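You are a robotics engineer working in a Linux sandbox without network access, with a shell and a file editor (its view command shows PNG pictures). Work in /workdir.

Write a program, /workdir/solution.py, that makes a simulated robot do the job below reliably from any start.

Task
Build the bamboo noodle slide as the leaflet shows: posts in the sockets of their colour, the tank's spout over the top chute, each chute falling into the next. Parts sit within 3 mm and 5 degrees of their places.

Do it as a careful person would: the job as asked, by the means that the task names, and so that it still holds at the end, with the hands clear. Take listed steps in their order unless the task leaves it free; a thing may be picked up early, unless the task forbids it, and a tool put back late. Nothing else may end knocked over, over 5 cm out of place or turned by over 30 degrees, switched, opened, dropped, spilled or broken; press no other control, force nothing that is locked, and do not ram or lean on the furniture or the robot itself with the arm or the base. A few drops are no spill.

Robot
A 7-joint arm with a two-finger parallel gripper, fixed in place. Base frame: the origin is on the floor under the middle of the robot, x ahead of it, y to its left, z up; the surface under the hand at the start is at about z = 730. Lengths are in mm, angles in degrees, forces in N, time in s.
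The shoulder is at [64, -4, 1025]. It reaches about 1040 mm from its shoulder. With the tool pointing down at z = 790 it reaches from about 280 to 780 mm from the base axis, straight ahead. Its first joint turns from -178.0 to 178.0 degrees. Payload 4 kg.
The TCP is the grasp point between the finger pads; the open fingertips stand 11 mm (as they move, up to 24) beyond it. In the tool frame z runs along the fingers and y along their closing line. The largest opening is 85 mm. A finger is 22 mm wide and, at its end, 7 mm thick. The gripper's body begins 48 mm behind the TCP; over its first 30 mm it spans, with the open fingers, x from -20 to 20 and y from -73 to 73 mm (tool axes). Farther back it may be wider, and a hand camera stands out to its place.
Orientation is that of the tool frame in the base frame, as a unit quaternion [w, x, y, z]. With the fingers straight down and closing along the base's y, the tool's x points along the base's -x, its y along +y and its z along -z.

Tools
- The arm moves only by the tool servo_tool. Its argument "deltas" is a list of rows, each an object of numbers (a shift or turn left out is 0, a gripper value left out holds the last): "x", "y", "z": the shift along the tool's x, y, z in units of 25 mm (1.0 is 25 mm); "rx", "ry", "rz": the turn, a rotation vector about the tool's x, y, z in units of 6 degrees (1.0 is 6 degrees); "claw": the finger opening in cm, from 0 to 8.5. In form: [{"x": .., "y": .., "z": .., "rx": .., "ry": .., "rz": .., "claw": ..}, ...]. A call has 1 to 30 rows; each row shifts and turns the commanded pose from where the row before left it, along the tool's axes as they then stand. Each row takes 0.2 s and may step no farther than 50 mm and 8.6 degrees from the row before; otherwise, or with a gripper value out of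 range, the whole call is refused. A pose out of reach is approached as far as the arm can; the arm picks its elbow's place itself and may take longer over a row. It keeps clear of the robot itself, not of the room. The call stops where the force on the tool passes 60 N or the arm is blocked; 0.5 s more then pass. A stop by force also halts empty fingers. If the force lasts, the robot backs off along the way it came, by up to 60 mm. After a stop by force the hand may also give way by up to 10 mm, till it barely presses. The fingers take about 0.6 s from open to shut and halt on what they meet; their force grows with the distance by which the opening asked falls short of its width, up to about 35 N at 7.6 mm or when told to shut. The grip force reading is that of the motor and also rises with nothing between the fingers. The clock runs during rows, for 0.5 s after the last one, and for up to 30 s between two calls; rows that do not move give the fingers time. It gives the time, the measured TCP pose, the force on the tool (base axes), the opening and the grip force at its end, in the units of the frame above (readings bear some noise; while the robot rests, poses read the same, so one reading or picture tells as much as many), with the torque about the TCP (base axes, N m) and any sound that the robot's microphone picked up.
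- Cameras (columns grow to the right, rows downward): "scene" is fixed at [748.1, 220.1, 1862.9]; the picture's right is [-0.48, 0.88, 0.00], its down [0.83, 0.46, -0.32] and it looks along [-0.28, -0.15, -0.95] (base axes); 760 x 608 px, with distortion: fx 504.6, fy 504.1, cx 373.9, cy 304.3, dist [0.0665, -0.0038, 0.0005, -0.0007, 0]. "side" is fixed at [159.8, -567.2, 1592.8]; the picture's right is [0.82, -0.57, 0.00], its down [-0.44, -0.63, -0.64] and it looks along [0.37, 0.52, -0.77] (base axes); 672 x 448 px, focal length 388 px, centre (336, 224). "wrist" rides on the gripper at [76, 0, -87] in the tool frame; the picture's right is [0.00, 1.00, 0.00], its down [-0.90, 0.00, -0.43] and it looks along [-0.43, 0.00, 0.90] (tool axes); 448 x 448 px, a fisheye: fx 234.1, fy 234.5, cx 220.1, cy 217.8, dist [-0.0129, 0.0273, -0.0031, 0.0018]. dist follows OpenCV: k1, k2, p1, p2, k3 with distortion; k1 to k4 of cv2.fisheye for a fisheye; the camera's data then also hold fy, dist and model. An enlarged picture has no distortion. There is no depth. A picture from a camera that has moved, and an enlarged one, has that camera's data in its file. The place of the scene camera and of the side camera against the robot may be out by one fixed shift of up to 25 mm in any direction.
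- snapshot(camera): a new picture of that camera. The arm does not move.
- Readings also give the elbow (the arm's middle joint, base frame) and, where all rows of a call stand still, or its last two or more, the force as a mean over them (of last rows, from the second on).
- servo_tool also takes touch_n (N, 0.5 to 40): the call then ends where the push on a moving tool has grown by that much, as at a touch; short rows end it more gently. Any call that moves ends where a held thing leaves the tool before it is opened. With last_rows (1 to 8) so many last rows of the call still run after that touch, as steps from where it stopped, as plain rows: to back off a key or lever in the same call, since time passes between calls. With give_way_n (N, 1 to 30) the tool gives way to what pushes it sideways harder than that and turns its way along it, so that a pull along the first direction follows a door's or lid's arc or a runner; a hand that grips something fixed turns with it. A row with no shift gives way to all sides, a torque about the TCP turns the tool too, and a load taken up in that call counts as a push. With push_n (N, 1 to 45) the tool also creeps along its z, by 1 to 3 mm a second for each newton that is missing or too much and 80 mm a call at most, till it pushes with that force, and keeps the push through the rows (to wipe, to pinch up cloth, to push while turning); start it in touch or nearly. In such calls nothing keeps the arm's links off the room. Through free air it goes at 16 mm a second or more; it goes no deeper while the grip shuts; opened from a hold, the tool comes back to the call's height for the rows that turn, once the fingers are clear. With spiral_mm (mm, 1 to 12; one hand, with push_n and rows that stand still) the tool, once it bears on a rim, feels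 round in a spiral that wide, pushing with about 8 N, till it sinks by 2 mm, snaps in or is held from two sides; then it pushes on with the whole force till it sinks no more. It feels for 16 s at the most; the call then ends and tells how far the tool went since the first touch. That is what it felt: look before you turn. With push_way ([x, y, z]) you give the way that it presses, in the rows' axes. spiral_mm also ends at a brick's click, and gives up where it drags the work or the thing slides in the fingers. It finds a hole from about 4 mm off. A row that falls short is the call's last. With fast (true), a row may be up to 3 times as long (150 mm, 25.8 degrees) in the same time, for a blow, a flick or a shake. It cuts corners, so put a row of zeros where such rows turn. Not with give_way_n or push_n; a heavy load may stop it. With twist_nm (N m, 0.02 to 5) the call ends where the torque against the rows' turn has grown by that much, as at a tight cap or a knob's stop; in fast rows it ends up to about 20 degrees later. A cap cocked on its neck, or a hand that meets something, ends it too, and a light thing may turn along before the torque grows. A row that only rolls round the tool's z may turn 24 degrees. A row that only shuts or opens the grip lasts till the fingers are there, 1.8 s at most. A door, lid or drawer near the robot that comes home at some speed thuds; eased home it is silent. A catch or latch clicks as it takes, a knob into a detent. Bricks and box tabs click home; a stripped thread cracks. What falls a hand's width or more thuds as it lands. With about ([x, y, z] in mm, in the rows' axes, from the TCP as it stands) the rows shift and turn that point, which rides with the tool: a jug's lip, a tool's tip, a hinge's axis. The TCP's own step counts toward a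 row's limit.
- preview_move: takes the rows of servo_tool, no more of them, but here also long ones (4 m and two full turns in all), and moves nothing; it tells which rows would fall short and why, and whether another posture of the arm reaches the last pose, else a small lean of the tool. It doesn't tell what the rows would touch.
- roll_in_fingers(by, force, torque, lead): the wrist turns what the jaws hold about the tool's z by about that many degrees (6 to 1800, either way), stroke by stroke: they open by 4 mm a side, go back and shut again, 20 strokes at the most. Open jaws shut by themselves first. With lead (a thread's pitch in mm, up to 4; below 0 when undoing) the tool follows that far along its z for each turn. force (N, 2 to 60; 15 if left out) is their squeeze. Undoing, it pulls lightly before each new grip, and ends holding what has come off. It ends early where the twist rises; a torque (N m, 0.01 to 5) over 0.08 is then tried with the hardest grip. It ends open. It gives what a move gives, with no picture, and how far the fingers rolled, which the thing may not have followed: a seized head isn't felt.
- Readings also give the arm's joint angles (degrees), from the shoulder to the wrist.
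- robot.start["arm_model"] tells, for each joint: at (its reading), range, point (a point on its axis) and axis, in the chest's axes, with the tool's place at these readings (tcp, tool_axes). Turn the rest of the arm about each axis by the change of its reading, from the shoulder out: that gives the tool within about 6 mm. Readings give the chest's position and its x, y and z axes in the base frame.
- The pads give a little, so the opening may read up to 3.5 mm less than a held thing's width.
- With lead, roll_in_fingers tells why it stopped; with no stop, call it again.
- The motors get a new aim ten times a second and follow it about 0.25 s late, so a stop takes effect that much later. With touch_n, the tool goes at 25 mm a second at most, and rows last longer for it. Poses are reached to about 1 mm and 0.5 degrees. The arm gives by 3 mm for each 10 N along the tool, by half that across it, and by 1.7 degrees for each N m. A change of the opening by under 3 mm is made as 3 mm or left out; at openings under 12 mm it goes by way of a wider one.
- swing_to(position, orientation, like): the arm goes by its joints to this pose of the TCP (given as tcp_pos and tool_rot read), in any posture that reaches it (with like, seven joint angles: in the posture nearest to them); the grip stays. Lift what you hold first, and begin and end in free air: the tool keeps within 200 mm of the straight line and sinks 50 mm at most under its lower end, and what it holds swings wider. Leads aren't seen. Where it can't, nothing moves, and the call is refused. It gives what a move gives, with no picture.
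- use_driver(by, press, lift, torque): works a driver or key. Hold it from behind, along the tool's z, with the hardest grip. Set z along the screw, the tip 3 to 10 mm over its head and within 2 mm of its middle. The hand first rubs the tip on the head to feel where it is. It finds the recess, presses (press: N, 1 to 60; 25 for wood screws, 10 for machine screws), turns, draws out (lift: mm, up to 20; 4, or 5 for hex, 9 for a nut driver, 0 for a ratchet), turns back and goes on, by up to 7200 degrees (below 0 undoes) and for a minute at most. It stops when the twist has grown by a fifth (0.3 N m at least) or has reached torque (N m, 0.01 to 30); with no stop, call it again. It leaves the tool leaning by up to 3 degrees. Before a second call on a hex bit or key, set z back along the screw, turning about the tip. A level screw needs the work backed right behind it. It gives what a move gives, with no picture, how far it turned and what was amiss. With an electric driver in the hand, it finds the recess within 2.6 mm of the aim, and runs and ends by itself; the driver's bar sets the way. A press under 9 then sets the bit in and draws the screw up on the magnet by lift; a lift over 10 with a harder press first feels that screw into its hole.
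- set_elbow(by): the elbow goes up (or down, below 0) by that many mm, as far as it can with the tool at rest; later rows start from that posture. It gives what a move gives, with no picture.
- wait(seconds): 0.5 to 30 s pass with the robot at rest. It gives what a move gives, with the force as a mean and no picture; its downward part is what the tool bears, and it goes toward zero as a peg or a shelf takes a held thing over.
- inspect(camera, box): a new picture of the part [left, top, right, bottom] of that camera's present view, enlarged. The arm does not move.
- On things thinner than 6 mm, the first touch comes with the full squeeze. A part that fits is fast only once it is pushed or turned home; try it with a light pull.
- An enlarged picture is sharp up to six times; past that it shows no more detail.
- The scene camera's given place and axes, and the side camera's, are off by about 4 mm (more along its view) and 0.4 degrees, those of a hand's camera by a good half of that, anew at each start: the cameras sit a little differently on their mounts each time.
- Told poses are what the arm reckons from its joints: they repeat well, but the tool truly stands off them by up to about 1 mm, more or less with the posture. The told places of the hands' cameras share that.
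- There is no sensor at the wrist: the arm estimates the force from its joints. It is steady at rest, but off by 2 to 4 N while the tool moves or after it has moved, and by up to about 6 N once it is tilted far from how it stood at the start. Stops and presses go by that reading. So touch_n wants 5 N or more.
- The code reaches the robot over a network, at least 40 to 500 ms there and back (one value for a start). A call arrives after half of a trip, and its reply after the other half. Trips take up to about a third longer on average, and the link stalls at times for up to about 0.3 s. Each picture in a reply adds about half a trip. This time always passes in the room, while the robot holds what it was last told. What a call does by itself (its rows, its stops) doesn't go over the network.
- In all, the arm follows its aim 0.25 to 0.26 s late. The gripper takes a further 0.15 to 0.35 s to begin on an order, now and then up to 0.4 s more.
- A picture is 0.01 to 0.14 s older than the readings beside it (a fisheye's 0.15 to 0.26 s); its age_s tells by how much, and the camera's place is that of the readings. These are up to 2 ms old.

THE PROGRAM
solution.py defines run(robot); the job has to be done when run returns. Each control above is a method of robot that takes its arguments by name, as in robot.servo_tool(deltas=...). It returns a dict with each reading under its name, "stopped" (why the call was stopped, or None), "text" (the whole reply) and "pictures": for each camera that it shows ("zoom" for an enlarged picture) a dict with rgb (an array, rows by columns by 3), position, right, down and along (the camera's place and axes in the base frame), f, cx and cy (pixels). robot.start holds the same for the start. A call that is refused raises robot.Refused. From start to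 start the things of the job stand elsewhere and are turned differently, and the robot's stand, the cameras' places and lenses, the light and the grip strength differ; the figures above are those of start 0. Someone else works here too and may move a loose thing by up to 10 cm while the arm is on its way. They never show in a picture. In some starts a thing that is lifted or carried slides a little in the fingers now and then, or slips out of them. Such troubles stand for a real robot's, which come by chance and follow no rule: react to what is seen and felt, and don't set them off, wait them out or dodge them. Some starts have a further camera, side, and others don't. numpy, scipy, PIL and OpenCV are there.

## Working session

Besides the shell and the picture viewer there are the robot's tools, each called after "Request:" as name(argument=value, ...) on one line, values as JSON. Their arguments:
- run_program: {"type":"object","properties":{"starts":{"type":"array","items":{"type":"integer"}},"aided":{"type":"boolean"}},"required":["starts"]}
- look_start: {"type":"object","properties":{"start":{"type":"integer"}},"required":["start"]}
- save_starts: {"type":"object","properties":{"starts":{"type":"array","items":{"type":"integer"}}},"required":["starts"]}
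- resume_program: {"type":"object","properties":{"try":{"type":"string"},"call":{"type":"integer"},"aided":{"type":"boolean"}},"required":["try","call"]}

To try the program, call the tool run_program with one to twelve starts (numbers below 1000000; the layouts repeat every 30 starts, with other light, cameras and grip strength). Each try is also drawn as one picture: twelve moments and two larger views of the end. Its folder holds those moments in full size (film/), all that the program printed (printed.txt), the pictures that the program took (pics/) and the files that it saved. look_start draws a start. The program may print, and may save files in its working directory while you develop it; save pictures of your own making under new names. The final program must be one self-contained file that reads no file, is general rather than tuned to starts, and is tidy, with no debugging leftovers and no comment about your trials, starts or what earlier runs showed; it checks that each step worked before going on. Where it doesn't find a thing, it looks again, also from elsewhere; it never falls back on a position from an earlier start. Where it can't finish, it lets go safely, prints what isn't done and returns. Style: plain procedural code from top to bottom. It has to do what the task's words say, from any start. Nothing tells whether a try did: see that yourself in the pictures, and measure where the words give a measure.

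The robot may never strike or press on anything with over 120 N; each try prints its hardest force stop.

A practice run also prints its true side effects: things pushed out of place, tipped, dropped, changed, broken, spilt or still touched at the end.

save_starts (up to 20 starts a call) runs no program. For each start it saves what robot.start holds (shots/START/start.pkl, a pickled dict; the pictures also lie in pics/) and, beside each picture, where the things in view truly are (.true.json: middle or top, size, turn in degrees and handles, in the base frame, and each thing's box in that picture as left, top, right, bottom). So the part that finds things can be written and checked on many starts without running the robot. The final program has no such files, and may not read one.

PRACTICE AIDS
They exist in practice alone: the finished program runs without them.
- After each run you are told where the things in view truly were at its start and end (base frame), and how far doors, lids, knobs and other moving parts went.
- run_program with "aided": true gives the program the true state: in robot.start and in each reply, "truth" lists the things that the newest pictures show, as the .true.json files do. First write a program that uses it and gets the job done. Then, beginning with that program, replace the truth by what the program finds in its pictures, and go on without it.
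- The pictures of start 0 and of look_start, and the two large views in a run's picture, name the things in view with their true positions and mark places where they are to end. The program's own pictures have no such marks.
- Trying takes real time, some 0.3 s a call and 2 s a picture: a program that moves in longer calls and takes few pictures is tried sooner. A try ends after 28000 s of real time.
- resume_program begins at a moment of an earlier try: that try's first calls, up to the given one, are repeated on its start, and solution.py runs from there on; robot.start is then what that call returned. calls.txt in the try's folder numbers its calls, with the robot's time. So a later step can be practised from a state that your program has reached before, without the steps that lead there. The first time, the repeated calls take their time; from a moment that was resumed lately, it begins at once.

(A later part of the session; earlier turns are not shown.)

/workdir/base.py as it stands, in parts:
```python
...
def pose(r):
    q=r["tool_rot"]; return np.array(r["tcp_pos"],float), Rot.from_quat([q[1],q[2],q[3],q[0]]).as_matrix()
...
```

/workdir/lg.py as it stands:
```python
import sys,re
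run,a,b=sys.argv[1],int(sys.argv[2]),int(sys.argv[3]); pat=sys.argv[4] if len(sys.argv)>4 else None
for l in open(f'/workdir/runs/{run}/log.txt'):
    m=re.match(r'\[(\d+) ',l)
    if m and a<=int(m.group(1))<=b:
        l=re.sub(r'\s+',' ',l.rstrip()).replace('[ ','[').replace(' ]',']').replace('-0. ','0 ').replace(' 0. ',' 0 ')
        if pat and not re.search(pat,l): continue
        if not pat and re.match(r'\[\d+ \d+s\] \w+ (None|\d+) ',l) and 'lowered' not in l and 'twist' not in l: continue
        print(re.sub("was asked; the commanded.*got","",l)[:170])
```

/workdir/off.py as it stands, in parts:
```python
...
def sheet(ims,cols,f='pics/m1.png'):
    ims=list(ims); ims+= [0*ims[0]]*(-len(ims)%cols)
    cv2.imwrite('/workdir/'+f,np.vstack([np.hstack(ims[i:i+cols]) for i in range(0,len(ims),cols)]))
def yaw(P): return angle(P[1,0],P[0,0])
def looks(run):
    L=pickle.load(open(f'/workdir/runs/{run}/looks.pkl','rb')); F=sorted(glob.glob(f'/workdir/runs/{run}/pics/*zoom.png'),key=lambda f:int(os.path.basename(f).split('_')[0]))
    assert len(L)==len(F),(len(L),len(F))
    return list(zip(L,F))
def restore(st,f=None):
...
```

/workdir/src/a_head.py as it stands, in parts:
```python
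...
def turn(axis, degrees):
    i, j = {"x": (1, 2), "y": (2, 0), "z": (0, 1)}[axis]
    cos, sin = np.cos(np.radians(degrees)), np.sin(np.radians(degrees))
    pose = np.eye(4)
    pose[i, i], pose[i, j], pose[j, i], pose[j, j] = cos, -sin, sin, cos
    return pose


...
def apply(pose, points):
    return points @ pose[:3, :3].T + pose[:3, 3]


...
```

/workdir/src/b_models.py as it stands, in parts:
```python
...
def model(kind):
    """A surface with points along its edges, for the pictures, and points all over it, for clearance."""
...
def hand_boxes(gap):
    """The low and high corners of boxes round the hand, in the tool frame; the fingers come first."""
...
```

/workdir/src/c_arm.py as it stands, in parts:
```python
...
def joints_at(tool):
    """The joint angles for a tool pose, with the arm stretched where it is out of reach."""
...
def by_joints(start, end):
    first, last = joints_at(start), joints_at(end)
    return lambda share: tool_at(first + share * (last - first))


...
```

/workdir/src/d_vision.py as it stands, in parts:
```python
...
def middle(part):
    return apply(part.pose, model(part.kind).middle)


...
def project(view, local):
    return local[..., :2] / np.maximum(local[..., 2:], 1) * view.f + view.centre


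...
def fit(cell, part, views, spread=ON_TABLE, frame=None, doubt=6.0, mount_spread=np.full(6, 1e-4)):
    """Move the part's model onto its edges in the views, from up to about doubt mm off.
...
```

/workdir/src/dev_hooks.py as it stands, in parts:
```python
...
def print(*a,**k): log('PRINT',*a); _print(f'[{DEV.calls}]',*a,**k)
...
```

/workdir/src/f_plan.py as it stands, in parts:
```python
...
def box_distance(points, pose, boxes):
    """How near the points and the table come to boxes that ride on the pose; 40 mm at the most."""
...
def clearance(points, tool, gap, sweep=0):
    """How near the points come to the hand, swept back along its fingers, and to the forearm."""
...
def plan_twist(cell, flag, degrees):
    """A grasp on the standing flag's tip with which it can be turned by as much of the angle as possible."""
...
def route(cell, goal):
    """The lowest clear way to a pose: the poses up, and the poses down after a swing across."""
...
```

View /workdir/pics/m1.png

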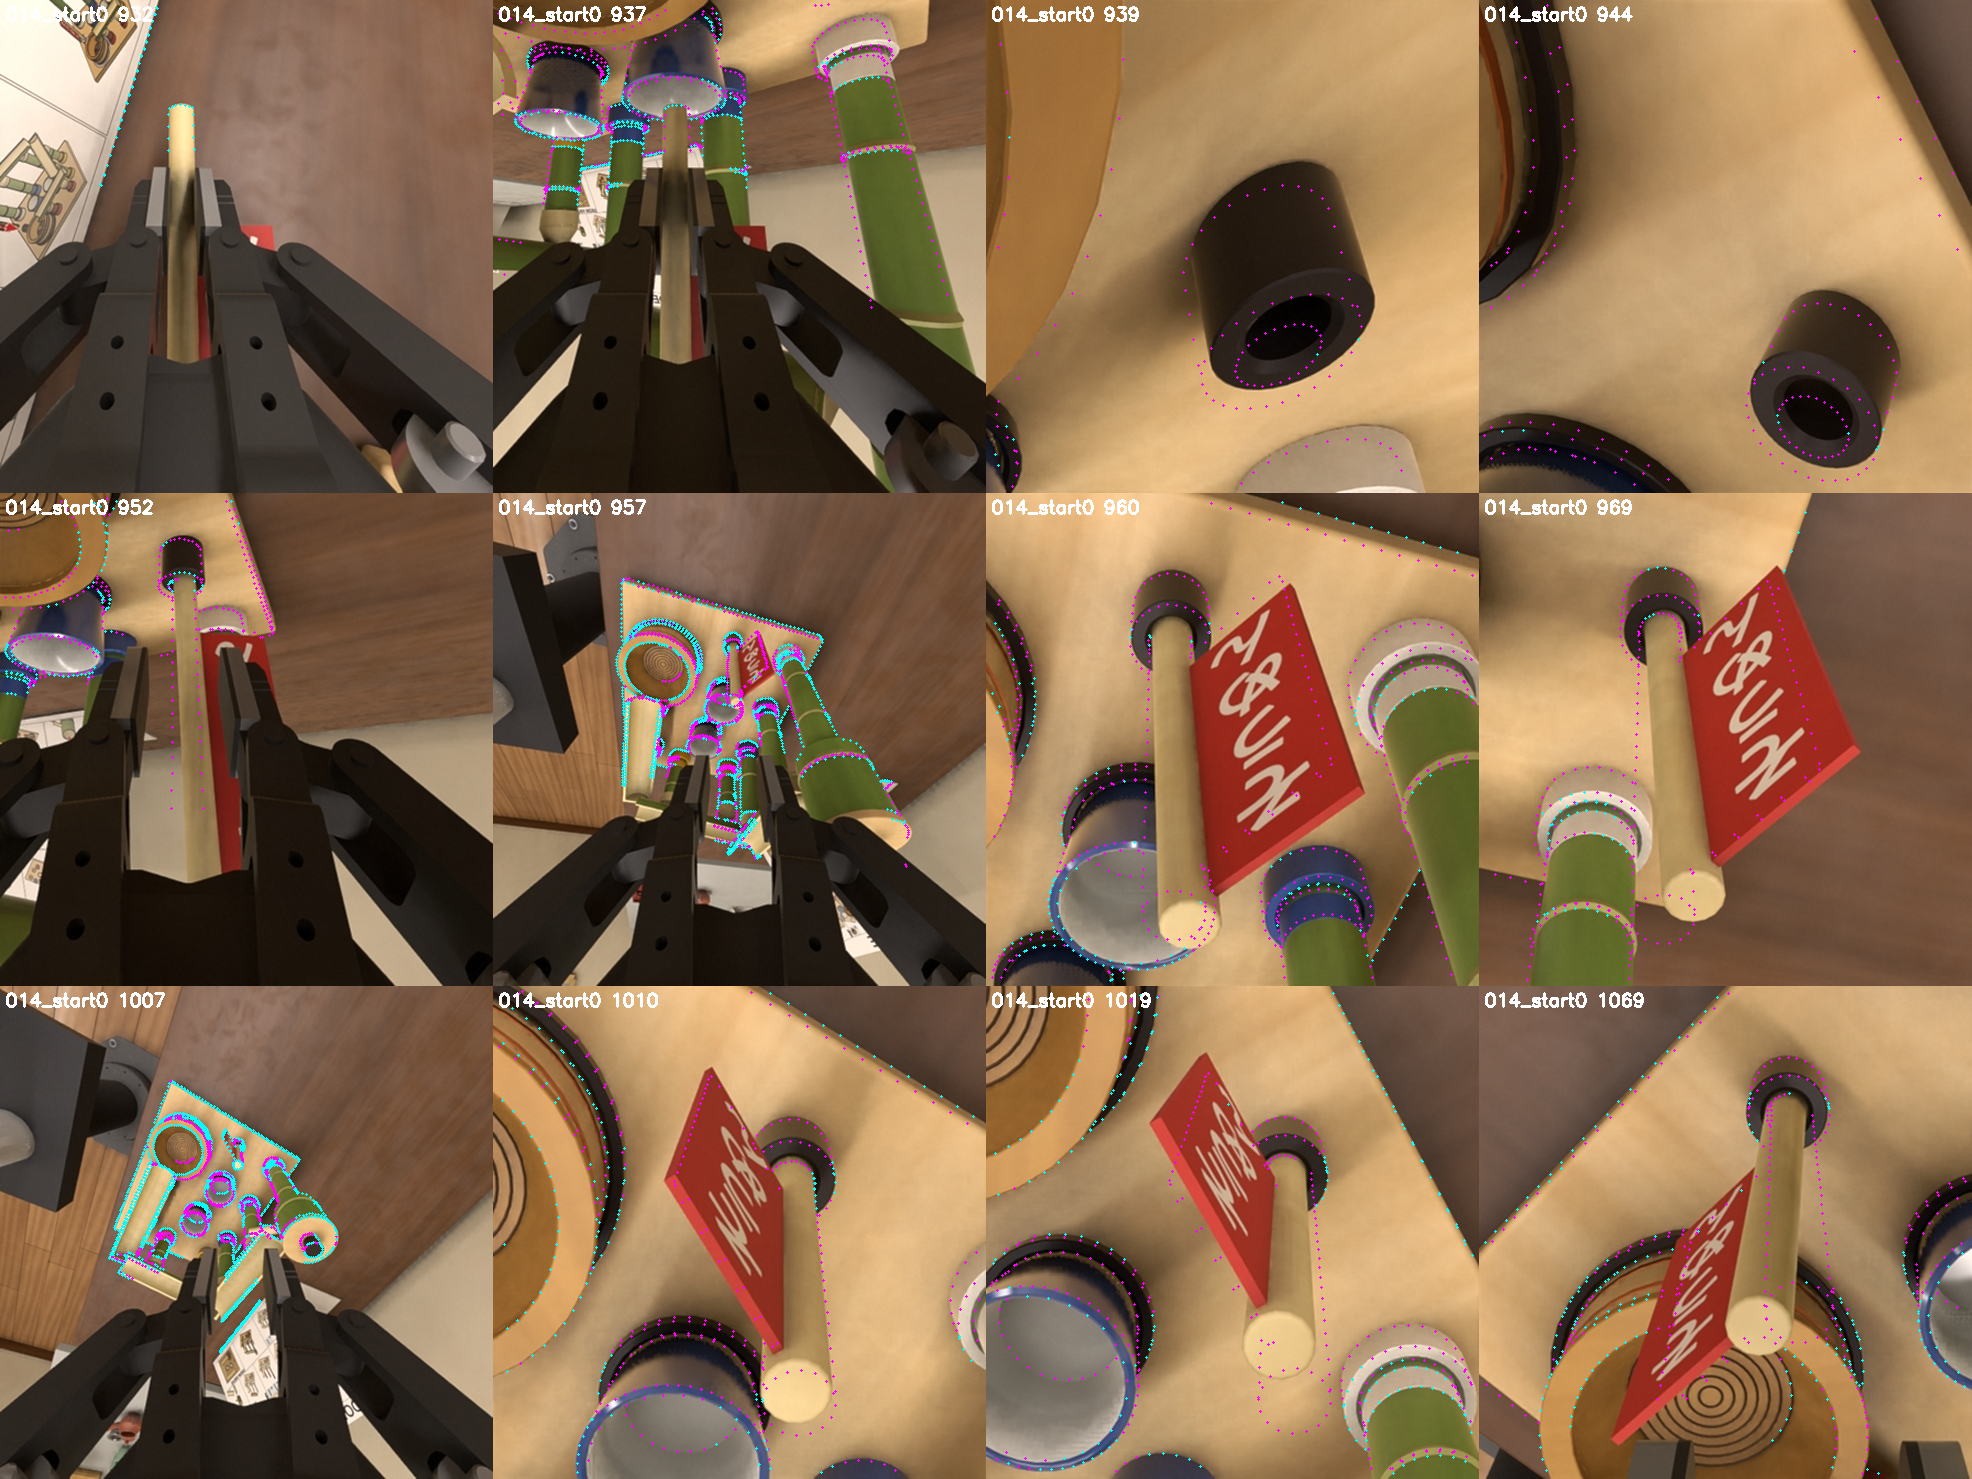

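```bash
cd /workdir; python -c "
from off import *
L=looks('014_start0')
def tk(calls):
    V=[restore(s,f) for s,f in L if s['calls'] in calls]; cell=V[-1][0]; V=[v for c,v in V]
    t=[p for p in cell.things if p.kind=='tank'][0]; P=t.pose; out=[]
    for y in (0,-20,-45):
        t.pose=P@turn('z',y); s=fit(cell,t,V,np.array([2,2,1,.3,.3,10]),t.pose); out.append((round(float(s),2),t.edges,round(yaw(t.pose))))
    print(calls,out)
for c in (range(858,891),[895],[908,910],[918],[957],range(970,1003),[1007],range(1020,1053)): tk(c)
st=[s for s,f in L if s['calls']==960][0]; cell=restore(st); fl=[p for p in cell.things if p.kind=='flag'][0]
g,s=plan_twist(cell,fl,120); 
t=[p for p in cell.things if p.kind=='tank'][0]
for sh in np.linspace(0,1,10):
    T=fl.pose@turn('z',sh*s)@g.pose
    print(round(sh,2),[round(box_distance(apply(t.pose,model('tank').cloud),T,b[None])) for b in hand_boxes(12)[8:]],apply(inv(T),middle(t)).round(),joints_at(T).round())
"; grep -n "" runs/014_start0/calls.txt | sed -n '950,972p' | tr '\n' ';'
```

```text
range(858, 891) [(0.55, 90, -93), (0.4, 89, -113), (0.34, 83, -137)]
[895] [(0.66, 41, -95), (0.49, 41, -113), (0.51, 41, -135)]
[908, 910] [(0.45, 154, -92), (0.39, 175, -113), (0.4, 173, -136)]
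[918] [(0.45, 52, -92), (0.43, 53, -115), (0.38, 61, -140)]
[957] [(0.66, 58, -92), (0.66, 62, -113), (0.66, 62, -138)]
range(970, 1003) [(0.37, 78, -87), (0.37, 84, -113), (0.57, 78, -138)]
[1007] [(0.53, 32, -92), (0.44, 42, -113), (0.64, 46, -140)]
range(1020, 1053) [(0.39, 82, -88), (0.37, 84, -113), (0.54, 77, -139)]
0.0 [7, 16, 33, 29, 35, 40, 40] [-65.  73. -38.] [36. 28. 94. 14. 65. 60.]
0.11 [18, 21, 34, 33, 31, 40, 40] [-77.  63. -36.] [36. 27. 96. 15. 62. 69.]
0.22 [28, 26, 35, 38, 28, 40, 40] [-87.  51. -34.] [36. 25. 99. 16. 59. 78.]
0.33 [38, 33, 38, 40, 26, 40, 40] [-95.  38. -32.] [ 36.  24. 101.  17.  56.  87.]
0.44 [40, 40, 40, 40, 26, 40, 40] [-100.   23.  -31.] [ 36.  23. 103.  17.  53.  97.]
0.56 [40, 40, 40, 40, 28, 40, 40] [-103.    8.  -30.] [ 35.  21. 105.  16.  50. 107.]
0.67 [40, 40, 40, 40, 30, 40, 40] [-103.   -7.  -30.] [ 34.  20. 107.  15.  48. 118.]
0.78 [40, 40, 40, 40, 30, 40, 40] [-100.  -23.  -31.] [ 33.  19. 108.  14.  45. 130.]
0.89 [40, 40, 40, 40, 28, 40, 40] [-95. -37. -32.] [ 32.  18. 110.  11.  43. 143.]
1.0 [40, 40, 40, 40, 26, 40, 40] [-87. -51. -34.] [ 30.  18. 110.   8.  42. 157.]
950:950 1411.6 s wait;951:951 1411.7 s inspect;952:952 1412.9 s servo_tool;953:953 1414.9 s servo_tool;954:954 1416.9 s swing_to;955:955 1418.1 s wait;956:956 1418.4 s inspect;957:957 1420.0 s servo_tool;958:958 1421.0 s wait;959:959 1421.1 s inspect;960:960 1422.4 s servo_tool;961:961 1423.5 s wait;962:962 1425.7 s servo_tool;963:963 1426.9 s servo_tool;964:964 1430.3 s servo_tool;965:965 1432.2 s servo_tool;966:966 1434.0 s servo_tool;967:967 1435.1 s wait;968:968 1435.2 s inspect;969:969 1436.9 s servo_tool;970:970 1438.7 s servo_tool;971:971 1443.4 s swing_to;972:972 1448.3 s swing_to;
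```

```bash
cd /workdir; python -c "
from off import *
L=looks('014_start0'); ims=[]
for s,f in L:
    if s['calls']==957:
        c,v=restore(s,f); ims.append(cv2.resize(v.rgb[160:400,208:448,::-1],(720,720),interpolation=cv2.INTER_CUBIC))
        t=[p for p in c.things if p.kind=='tank'][0]
        for y,col in ((0,(255,255,0)),(-45,(255,0,255))):
            for u in project(v,apply(inv(v.told@c.mount)@t.pose@turn('z',y),np.array([[x,0,26] for x in range(28,62,4)]))): cv2.circle(ims[-1],tuple(((u-[208,160])*3).astype(int).tolist()),3,col,1)
F=sorted(glob.glob('runs/014_start0/film/*')); print(F)
ims.append(cv2.resize(cv2.imread(F[10]),(720,720)))
sheet(ims,2)
st=[s for s,f in L if s['calls']==932][0]; cell=restore(st); goal=[s for s,f in L if s['calls']==937][0]['tool']
cell.width=12
u,d=route(cell,goal); print([p[:3,3] for p in u+d],joints_at(u[-1]),joints_at(d[0]))
t=[p for p in cell.things if p.kind=='tank'][0]; pts=apply(t.pose,model('tank').cloud)
for sh in np.linspace(0,1,11):
    T=by_joints(u[-1],d[0])(sh); print(T[:3,3].round(),round(clearance(pts,T,12)),round(model('flag').tree.query(apply(inv(T@cell.grip),pts))[0].min()))
for c in (937,942,952):
    T=[s for s,f in L if s['calls']==c][0]['tool']; print(c,T[:3,3],joints_at(T).round(),round(clearance(pts,T,12)),round(model('flag').tree.query(apply(inv(T@cell.grip),pts))[0].min()))
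"; grep -n "" runs/014_start0/calls.txt | sed -n '929,949p' | tr '\n' ';'
```

```text
['runs/014_start0/film/00_0s.png', 'runs/014_start0/film/01_35s.png', 'runs/014_start0/film/02_132s.png', 'runs/014_start0/film/03_187s.png', 'runs/014_start0/film/04_262s.png', 'runs/014_start0/film/05_363s.png', 'runs/014_start0/film/06_564s.png', 'runs/014_start0/film/07_780s.png', 'runs/014_start0/film/08_961s.png', 'runs/014_start0/film/09_1123s.png', 'runs/014_start0/film/10_1388s.png', 'runs/014_start0/film/11_1612s.png']
[array([ 657.6, -186.6,  791.6]), array([ 657.6, -186.6,  791.6]), array([ 657.6, -186.6, 1073.4]), array([ 433.8,  119.9, 1073.4]), array([433.8, 119.9, 863.4]), array([433.8, 119.9, 863.4])] [  2.86  36.01  67.44  46.59  74.16 -93.08] [ 51.38   7.24 110.94  47.99  70.89  69.16]
[ 658. -187. 1073.] 40 231
[ 648. -139. 1077.] 40 188
[ 635.  -94. 1080.] 40 163
[ 617.  -52. 1082.] 40 159
[ 596.  -15. 1084.] 40 162
[ 572.   19. 1084.] 40 143
[ 546.   48. 1084.] 40 105
[ 519.   73. 1082.] 40 72
[ 491.   93. 1080.] 40 57
[ 462.  108. 1077.] 40 63
[ 434.  120. 1073.] 40 77
937 [433.8 119.9 863.4] [ 51.  32. 128.  71.  48.  27.] 40 44
942 [502.9 226.6 874.8] [ 44.  31. 110.  50.  37.  72.] 20 3
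952 [408.8 202.3 860. ] [ 52.  26. 126.  59.  35.  53.] 40 51
929:929 1372.5 s servo_tool;930:930 1373.6 s wait;931:931 1373.7 s inspect;932:932 1377.3 s servo_tool;933:933 1387.7 s swing_to;934:934 1389.7 s servo_tool;935:935 1390.8 s wait;936:936 1390.8 s inspect;937:937 1392.0 s wait;938:938 1392.0 s inspect;939:939 1396.1 s servo_tool;940:940 1397.1 s wait;941:941 1397.2 s inspect;942:942 1398.3 s wait;943:943 1398.6 s inspect;944:944 1401.3 s servo_tool;945:945 1402.7 s servo_tool;946:946 1403.8 s wait;947:947 1407.8 s servo_tool;948:948 1408.9 s servo_tool;949:949 1410.5 s servo_tool;
```

View /workdir/pics/m1.png

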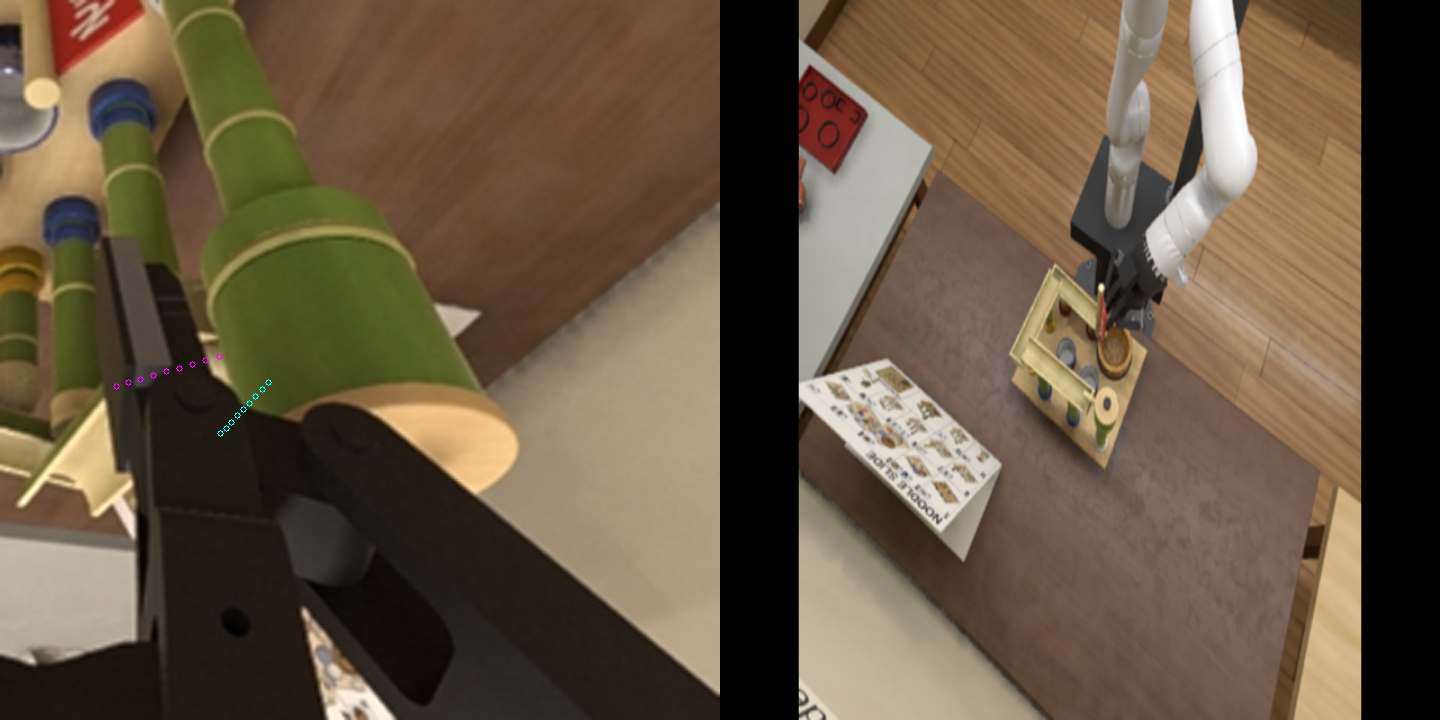

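```bash
cd /workdir; F='fit .* d \[[^ ]* [^ ]* 0 0.\? 0'; python lg.py 014_start2 84 220 | grep -v "mount\|search missing \[\]\|planned" | grep -v "fit \(chute\|red\|yellow\|blue\|white\|lid\|leaflet\|tank\|sieve\|tub\|flag\)"; echo; python lg.py 014_start3 140 582 | grep -v "$F" | grep -v "mount\|search missing \[\]\|planned\|fit board" | head -90
```

```text
[85 173s] fit cup 0.53 n126 d [-0.84 0.19 -0.37 0.38 0.32 0.] at [493.12 176.47 749.78]
[85 173s] misfit 0.29 [0.43 -0.85 -0.44 -0.43 -0.25 0.3]
[85 173s] ==== STEP 1 cup real 181
[85 173s] take cup [658.46 -359.57 730.] cost 0.6 tilt 0 joints [-31. 71. 36. 0 74. 6.] goal [480.06 91.07 750.]
[91 181s] fit cup 0.49 n112 d [1.57 -0.94 0 0 0 -0.] at [660.03 -360.51 730.]
[94 184s] fit cup 0.03 n124 d [-0.51 -0.72 0 0. 0 0.] at [657.94 -360.28 730.]
[94 184s] PRINT Step 2: the cup isn't where it was.
[127 223s] fit board 0.68 n4759 d [-0.65 0.11 0 0 0 0.37] at [467.58 131.23 730.]
[127 223s] fit cup 0.03 n342 d [-0.24 1.64 0 0 0 0.] at [657.7 -358.64 730.]
[127 223s] ==== STEP 1 cup real 222
[127 223s] take cup [731.06 -392.52 730.] cost 2.8 tilt 12 joints [-31. 75. 27. -1. 66. 3.] goal [479.67 91.25 750.]
[131 232s] fit cup 0.40 n112 d [-0.03 -0.33 0 0. 0 0.] at [731.03 -392.85 730.]
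[134 236s] fit cup 0.70 n112 d [0.62 -0.61 0 0 0 -0.] at [731.68 -393.13 730.]
[138 242s] gripped 55.2 off [0.83 -0.68 -0.13 -0.02 -0.17 0.09] j3 -0.2
[141 245s] fit cup 0.19 n76 d [-0.3 0.18 0.96 0.48 1.4 0.01] at [730.5 -392.75 765.87]
[141 245s] fit cup 0.20 n79 d [-1.14 0.68 -0.64 0.76 1.93 -0.01] at [728.55 -391.75 765.27]
[141 245s] fit cup 0.22 n63 d [-2.44 1.39 -0.29 -1.66 -2.67 -0.] at [721.76 -388.02 765.74]
[141 245s] fit cup 0.22 n61 d [-0.23 0.25 -0.59 -0.11 0.02 -0.02] at [721.53 -387.81 765.15]
[141 245s] fit cup 0.13 n76 d [0.25 -0.17 -0.79 0.89 1.88 -0.03] at [739.18 -397.38 764.93]
[141 245s] fit cup 0.13 n76 d [-0.35 0.22 -0.26 0.28 0.5 -0.01] at [738.62 -397.05 764.63]
[141 245s] fit cup 0.21 n55 d [-5.78 3.19 -1.1 -0.83 -1.48 -0.05] at [710.22 -381.75 768.71]
[141 245s] fit cup 0.22 n55 d [-0.02 0.08 -0.34 -0.09 -0.04 -0.01] at [710.22 -381.71 768.36]
[141 245s] fit cup 0.14 n54 d [-2.08 1.06 2.26 0.93 1.51 0.06] at [744.86 -400.3 771.27]
[141 245s] fit cup 0.14 n56 d [-0.45 0.2 -0.16 -0.55 -1.12 0.03] at [744.83 -400.3 771.36]
[141 245s] fit cup 0.18 n42 d [-6.2 3.42 0.21 0.41 0.73 -0.1] at [700.71 -376.63 778.95]
[141 245s] fit cup 0.26 n48 d [-0.8 0.71 -3.45 -0.17 -0.26 -0.11] at [700. -375.94 775.4]
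[141 245s] fit cup 0.05 n59 d [-1.9 0.99 2.07 -0.09 -0.08 -0.04] at [754.29 -405.38 779.37]
[141 245s] fit cup 0.06 n59 d [-0.5 0.27 -0.36 0.25 0.44 0.01] at [753.67 -405.04 778.85]
[141 245s] fit cup 0.21 n90 d [-4.13 2.32 1.38 1.2 2.35 -0.02] at [726.27 -390.32 754.31]
[141 245s] fit cup 0.24 n86 d [0.28 -0.19 2.54 0.15 0.78 0.01] at [726.22 -390.44 756.86]
[141 245s] fit cup 0.22 n73 d [-5.26 2.68 2.26 -1.42 -2.25 0.07] at [718.76 -386.64 756.34]
[141 245s] fit cup 0.24 n71 d [-0.22 -0.06 -0.07 -0.14 0.14 0.1] at [718.48 -386.76 756.28]
[141 245s] fit cup 0.12 n96 d [0.5 -0.26 -1.5 0.88 1.87 -0.05] at [739.43 -397.47 752.22]
[141 245s] fit cup 0.14 n100 d [-2.2 1.19 -0.5 1.6 3.22 -0.03] at [735.91 -395.62 751.44]
[141 245s] fit cup 0.13 n62 d [-7. 3.78 2.45 -0.06 -0.22 -0.05] at [708.55 -380.88 760.56]
[141 245s] fit cup 0.21 n55 d [-0.63 0.28 2.83 -0.13 -0.16 0.04] at [707.97 -380.65 763.34]
[141 245s] fit cup 0.06 n70 d [2.96 -1.6 -0.68 0.62 1.2 0.01] at [750.02 -403.08 756.41]
[141 245s] fit cup 0.08 n74 d [-0.01 -0.02 0.82 0.2 0.36 0.03] at [749.88 -403.02 757.14]
[141 245s] fit cup 0.02 n74 d [-3.62 1.92 1.65 0.67 1.28 0.01] at [703.13 -378.1 768.59]
[141 245s] fit cup 0.05 n65 d [-2.4 1.22 0.43 0.22 0.52 0.04] at [700.59 -376.83 769.21]
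[141 245s] fit cup 0.02 n59 d [-0.05 0.03 0.15 -0.22 -0.42 0.] at [756.24 -406.36 765.56]
[141 245s] fit cup 0.02 n59 d [-0.31 0.16 0.26 0.12 0.21 0.] at [755.87 -406.17 765.74]
[148 261s] fit cup 0.35 n82 d [0.52 -0.97 1.14 -2.13 -1.29 -0.04] at [555.05 80.66 790.53]
[148 261s] fit cup 0.37 n82 d [0.55 -0.73 1.08 -1.62 -1.12 0.02] at [556.08 79.25 791.66]
[148 261s] fit cup 0.38 n98 d [-1.07 2.18 1.53 2.84 1.3 0.12] at [558.13 75.96 792.96]
[148 261s] fit cup 0.38 n97 d [0.12 0 0.13 0.09 -0.16 0.05] at [558.31 75.99 793.09]
[148 261s] fit cup 0.23 n94 d [0.11 -0.27 -2.59 -0.51 -0.33 -0.05] at [548.39 92.14 787.39]
[148 261s] fit cup 0.23 n98 d [-0.19 0.14 -0.19 0.41 0.41 0.01] at [548.03 92.44 787.26]
[148 261s] fit cup 0.28 n100 d [-1.93 3.82 2.59 7.22 3.53 0.3] at [561.71 70.13 798.11]
[148 261s] fit cup 0.32 n97 d [0.23 0.1 0.12 2.78 1.24 0.26] at [561.48 71.35 797.79]
[148 261s] fit cup 0.23 n83 d [0.26 -0.41 -1.24 1.42 0.8 0.] at [542.53 102.3 792.82]
[148 261s] fit cup 0.23 n83 d [0.16 -0.28 0.43 0.31 0.15 -0.05] at [542.65 102.14 793.33]
[148 261s] fit cup 0.05 n66 d [-0.07 -0.1 2.62 0.28 0.15 -0.06] at [570.32 53.86 810.34]
[148 261s] fit cup 0.10 n66 d [0.33 -0.72 1.63 1.65 0.94 -0.04] at [570.39 53.59 811.37]
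[148 261s] fit cup 0.34 n91 d [2.3 -3.78 0.87 -4.62 -2.97 -0.16] at [539.39 108.02 801.98]
[148 261s] fit cup 0.33 n92 d [0.53 -0.95 -1.11 -3.11 -1.73 0.1] at [540.43 106.11 799.86]
[148 261s] fit cup 0.25 n101 d [-1.82 2.73 7.52 1.65 1.16 0.02] at [551.69 85.94 784.9]
[148 261s] fit cup 0.30 n89 d [1.12 -2.06 3.47 -0.06 -0.04 -0.01] at [552.82 83.86 788.37]
[148 261s] fit cup 0.11 n98 d [-1.38 2.34 1.01 3.41 1.92 0.03] at [557.56 76.35 780.38]
[148 261s] fit cup 0.11 n97 d [-0.05 0.01 0.32 0.07 0.07 -0.02] at [557.47 76.39 780.7]
[148 261s] fit cup 0.21 n105 d [-1.07 1.58 6.02 0.13 0.19 0.03] at [546.99 94.25 784.08]
[148 261s] fit cup 0.23 n103 d [0.32 -0.87 1.35 -0.63 0.02 0.07] at [547.3 93.12 785.38]
[148 261s] fit cup 0.09 n88 d [0.08 0.1 -2.68 1.36 0.77 -0.01] at [564.72 64.16 781.99]
[148 261s] fit cup 0.08 n87 d [-0.13 0.1 -0.72 0.09 0.17 -0.06] at [564.52 64.29 781.24]
[148 261s] fit cup 0.21 n90 d [-0.77 1.03 6.76 0.32 0.26 0.01] at [541.69 103.34 788.55]
[148 261s] fit cup 0.21 n87 d [0.02 -0.16 1.06 0.68 0.48 0.01] at [541.54 103.42 789.79]
[148 261s] fit cup 0.05 n73 d [-0.09 -0.1 0.35 0.36 0.34 -0.06] at [570.26 53.89 796.02]
[148 261s] fit cup 0.05 n73 d [-0.21 0.17 -0.63 0.58 0.43 -0.03] at [569.93 54.21 795.16]
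[148 261s] fit cup 0.14 n74 d [0.82 -1.71 3.83 1.63 1.07 0.] at [536.74 111.8 795.26]
[148 261s] fit cup 0.15 n74 d [0.04 -0.07 -0.33 0.61 0.33 -0.03] at [536.71 111.9 795.16]
[148 261s] fit board 0.32 n100 d [1.08 -0.17 -0.05 0 0 -0.53] at [468.66 131.06 729.95]
[148 261s] PRINT Step 2: the cup is held too awry.
[148 261s] PUT ASIDE
[187 320s] fit board 0.67 n4738 d [-0.06 0.01 0 0 0 -0.03] at [467.52 131.23 730.]
[187 320s] fit cup 0.23 n465 d [-6.13 0.75 0 0 0 -0.] at [593.83 -299.23 724.47]
[187 320s] search missing ['cup']
[187 320s] search missing ['cup']
[219 363s] fit board 0.68 n8684 d [-0.01 0.14 0 0 0 0.01] at [467.51 131.37 730.]
[219 363s] search missing ['cup']
[219 363s] search missing ['cup']
[219 363s] ==== STEP 1 cup real 347
[219 363s] PRINT Step 2: no cup is to be seen.

[140 297s] lowered -1.99 off [0.51 -0.02 -2.01 0.02 -0.27 0.42] force [-0.1 -2. 4.2] j3 -1.8
[144 302s] fit tub 0.55 n152 d [0.06 -0.39 0.31 -0.85 -0.41 -0.] at [394.12 258.94 748.2]
[144 302s] misfit 0.58 [0.16 -0.66 -1.7 -0.87 0.03 0.42]
[144 302s] ==== STEP 3 sieve real 276
[144 302s] take sieve [509.24 -73.82 730.] cost 1.8 tilt 0 joints [-4. 40. 105. 0 35. 4.] goal [393.67 259.68 764.]
[156 323s] gripped 12.9 off [-0.57 -0.03 -0.2 0 0.23 -0.23] j3 -0.1
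[157 325s] stop servo_tool stopped in row 3: the held thing left the tool; the commanded pose is now the measured one [0.5, -1.9, 0.1] [508.0, -28.4, 803.7]
[157 325s] PRINT Step 4: the hand met something.
[157 325s] PUT ASIDE
[193 384s] ==== STEP 3 sieve real 335
[193 384s] take sieve [521.72 -62.63 730.] cost 1.7 tilt 0 joints [-2. 41. 103. 0 36. 3.] goal [393.13 259.71 764.]
[204 407s] gripped 13.2 off [-0.03 -0.43 -0.5 0.23 -0.34 0.3] j3 -0.6
[207 410s] fit sieve 0.77 n126 d [0.82 0.68 -1.28 -1.86 -1.28 0.04] at [522.21 -63.06 763.03]
[207 410s] fit sieve 0.77 n126 d [0.07 0.06 0.02 -0.17 -0.14 0.03] at [522.31 -63.05 763.05]
[208 414s] stop servo_tool stopped in row 7: the held thing left the tool; the commanded pose is now the measured one [-0.6, -1.5, -1.7] [519.4, -16.5, 1016.8]
[208 414s] SOUND heard: thud
[208 414s] PRINT Step 4: the hand met something.
[208 414s] PUT ASIDE
[245 476s] ==== STEP 3 sieve real 400
[245 476s] take sieve [518.69 -57.68 730.] cost 1.9 tilt 0 joints [-3. 44. 96. 0 40. -44.] goal [393.15 259.8 764.]
[256 499s] gripped 13.2 off [0.3 0.27 -0.2 -0.15 -0.06 0.31] j3 -0.2
[257 500s] stop servo_tool stopped in row 3: the held thing left the tool; the commanded pose is now the measured one [-1.5, 0.4, -0.7] [552.1, -27.1, 807.3]
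[257 500s] PRINT Step 4: the hand met something.
[257 500s] PUT ASIDE
[295 568s] ==== STEP 3 sieve real 462
[295 568s] take sieve [527.58 -64.24 730.] cost 1.7 tilt 0 joints [-2. 41. 101. 0 37. 1.] goal [393.09 259.74 764.]
[306 590s] gripped 12.9 off [-0.69 -0.47 -0.4 0.11 -0.23 0.15] j3 -0.4
[309 594s] fit sieve 0.78 n117 d [-0.33 1.02 -2.15 -0.72 1.59 0.07] at [527.6 -64.05 762.86]
[309 594s] fit sieve 0.78 n118 d [0.04 0.05 0.03 -0.1 -0.08 0.07] at [527.67 -64.04 762.89]
[316 606s] fit sieve 0.75 n152 d [0.56 -0.1 -0.29 -0.08 -0.12 -0.01] at [404.8 185.28 826.04]
[316 606s] fit sieve 0.75 n152 d [0. -0.01 -0.01 0 0.01 -0.01] at [404.8 185.27 826.03]
[316 606s] fit tub 0.41 n200 d [-0.36 0.24 -0.33 -0.04 -0.02 -0.] at [393.93 259.14 748.55]
[320 616s] lowered 1.26 off [-0.83 -0.3 1.14 0.15 0.11 0.08] force [-2.2 -2.4 11.7] j3 -0.2
[324 622s] fit sieve 0.77 n142 d [1.02 0.88 0.85 -0.24 -0.23 -0.] at [394.62 259.19 764.54]
[324 622s] misfit 0.7 [0.51 -0.49 1.99 -0.18 0.12 0.08]
[324 622s] ==== STEP 4 red real 506
[324 622s] take red [314.23 650.74 730.] cost 5.1 tilt 0 joints [69. 70. 35. 0 74. 7.] goal [388.29 78.73 750.]
[337 648s] gripped 30.0 off [0.03 0 -1. -0.11 -0.23 0.03] j3 -0.1
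[340 651s] fit red 0.59 n92 d [-0.37 -0.56 -0.82 -0.85 0.12 -0.01] at [313.16 649.09 764.48]
[340 651s] fit red 0.59 n92 d [-0.05 -0.04 -0.08 0.02 -0.05 -0.] at [313.14 649.05 764.4]
[348 665s] fit red 0.55 n92 d [-0.39 0.16 0.33 -0.04 -0.01 -0.02] at [359.89 9.31 803.32]
[348 665s] fit red 0.55 n92 d [-0.05 0.03 -0.08 -0.03 -0.07 -0.01] at [359.88 9.33 803.24]
[352 675s] lowered -1.1 off [0.19 -0.04 -1.1 0.2 0.05 -0.08] force [-1. -1.7 9.8] j3 -0.3
[356 680s] fit red 0.56 n101 d [0.33 0.11 0 0.05 0.46 -0.] at [388.58 78.67 749.14]
[356 680s] misfit 0.38 [0.06 -0.14 -1.11 0.04 -0.39 -0.08]
[356 680s] ==== STEP 5 red real 550
[356 680s] take red [451.19 642.84 730.] cost 9.2 tilt 12 joints [55. 74. 29. -10. 70. -126.] goal [388.18 178.73 750.]
[369 709s] gripped 30.0 off [0.74 0.43 0.05 0.09 0.04 0.25] j3 1.4
[372 712s] fit red 0.58 n95 d [-0.22 1.18 -1.13 0.93 0.4 -0.04] at [451.4 643.45 764.08]
[372 712s] fit red 0.58 n95 d [0. 0.03 -0.02 -0.02 0.03 -0.02] at [451.38 643.47 764.05]
[380 732s] fit red 0.57 n95 d [0.31 0.54 -0.3 0.44 -0.13 0.03] at [328.34 134.97 802.52]
[380 732s] fit red 0.58 n94 d [0.08 0.07 0.06 -0.09 0.08 0.] at [328.38 134.99 802.58]
[384 742s] lowered -1.63 off [0.77 -0.44 -1.62 -0.17 -0.46 0.31] force [-2.8 -3.2 4.6] j3 -0.2
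[388 747s] fit red 0.62 n109 d [0.25 0.15 0.28 -0.55 -0.22 0.] at [388.1 177.46 748.78]
[388 747s] misfit 0.47 [0.9 -0.08 -1.34 0.05 -1.01 0.31]
[388 747s] ==== STEP 6 chute real 597
[388 747s] take chute [772.72 397.11 730.] cost 4.4 tilt 24 joints [27. 71. 38. -8. 47. 18.] goal [388.23 128.73 795.]
[401 774s] gripped 45.6 off [0.01 0.43 -0.04 0.16 -0.14 0.03] j3 -1.0
[404 777s] fit chute 0.72 n92 d [0.16 0.13 1.67 0.13 -0.13 0.03] at [773.91 398.25 766.97]
[404 777s] fit chute 0.72 n92 d [-0.02 0.01 0.11 -0.07 0.07 -0.02] at [773.86 398.22 767.07]
[412 792s] fit chute 0.75 n218 d [0.75 -1.43 -0.32 1.39 -0.01 -0.14] at [449.61 83.48 842.3]
[412 792s] fit chute 0.75 n218 d [0.08 -0.01 0.13 -0.08 -0.04 0.06] at [449.7 83.43 842.43]
[412 792s] fit red 0.61 n42 d [0.05 -0.2 -0.01 -0.02 -0.01 0.] at [388.41 79. 749.2]
[412 792s] fit red 0.63 n239 d [-0.51 0.44 0.04 0.05 0.03 0.] at [388.21 179.68 749.31]
[416 803s] stop servo_tool stopped in row 13: the force on the tool changed by as much as  [-0.7, -3.8, 1.6] [388.7, 131.9, 836.7]
[416 803s] lowered 1.22 off [0.1 -0.44 1.2 0.51 -0.33 0.01] force [-0.7 -3.8 1.6] j3 -7.7
[420 808s] fit chute 0.89 n190 d [-0.95 -1.18 1.95 -0.32 -0.1 -0.15] at [387.83 128.06 797.41]
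[420 808s] misfit 1.13 [-1.23 0.45 3.15 0.41 -0.01 -0.13]
[420 808s] PRINT Step 7: the chute doesn't sit right.
[453 861s] fit chute 0.84 n382 d [-0.06 1.44 -1.35 1.22 1.25 -0.01] at [387.16 130.1 796.1]
[453 861s] ==== STEP 6 chute real 680
[453 861s] take chute [387.16 130.1 796.1] cost 1.3 tilt 2 joints [20. 25. 120. -3. 36. 72.] goal [388.31 128.63 795.]
[458 875s] fit chute 0.90 n251 d [-0.45 -0.59 -0.43 0.21 -0.19 -0.25] at [386.81 129.62 795.67]
[461 880s] fit chute 0.87 n252 d [-0.11 -1.03 0.18 -0.05 -0.3 -0.14] at [387.2 129.05 796.27]
[465 888s] gripped 45.6 off [-0.64 0.53 0.23 -0.11 -0.16 -0.01] j3 -1.7
[468 891s] fit chute 0.72 n103 d [0.83 -1. 0.62 -1.07 -0.14 -0.1] at [387.92 127.86 843.36]
[468 891s] fit chute 0.73 n103 d [0.17 -0.1 0.41 -0.38 -0.01 0.14] at [388.09 127.57 843.77]
[473 897s] fit chute 0.71 n236 d [-0.28 1.34 0.06 0.04 -0.06 0.05] at [448.4 84.37 842.13]
[473 897s] fit chute 0.71 n236 d [0 -0.02 -0.03 0.03 -0.05 -0.] at [448.43 84.37 842.1]
[473 897s] fit red 0.70 n183 d [-0.69 -0.32 -0.18 -0.08 0.01 -0.] at [387.73 78.63 748.84]
[473 897s] fit red 0.60 n150 d [-0.18 0.25 0.14 0.01 0.03 -0.] at [388.68 179.24 749.2]
[477 907s] stop servo_tool stopped in row 13: the force on the tool changed by as much as  [-0.1, -2.4, 1.4] [388.5, 128.0, 838.0]
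[477 907s] lowered 2.68 off [0.34 -0.57 2.68 -0.08 -0.07 -0.18] force [-0.1 -2.4 1.4] j3 -1.2
[483 915s] fit chute 0.73 n232 d [0.12 -0.56 0.51 -0.16 0.02 -0.06] at [447.6 84.84 842.11]
[483 915s] fit red 0.69 n177 d [-0.42 -0.07 -0.16 -0.07 0 -0.] at [388.22 78.58 748.78]
[483 915s] fit red 0.59 n154 d [-0.03 0.34 0.15 0 0.01 -0.] at [389.02 179.03 749.12]
[487 926s] stop servo_tool stopped in row 13: the force on the tool changed by as much as  [1.3, -2.6, 0.3] [388.1, 127.9, 837.8]
[487 926s] lowered 3.06 off [-0.1 0.09 3.06 -0.11 -0.16 -0.26] force [1.3 -2.6 0.3] j3 -2.7
[493 934s] fit chute 0.72 n236 d [-0.36 0.21 0.02 -0.37 -0.03 0.05] at [447.29 84.13 842.63]
[493 934s] fit chute 0.72 n236 d [-0.03 -0.02 -0.01 0.03 0.01 -0.02] at [447.27 84.13 842.61]
```

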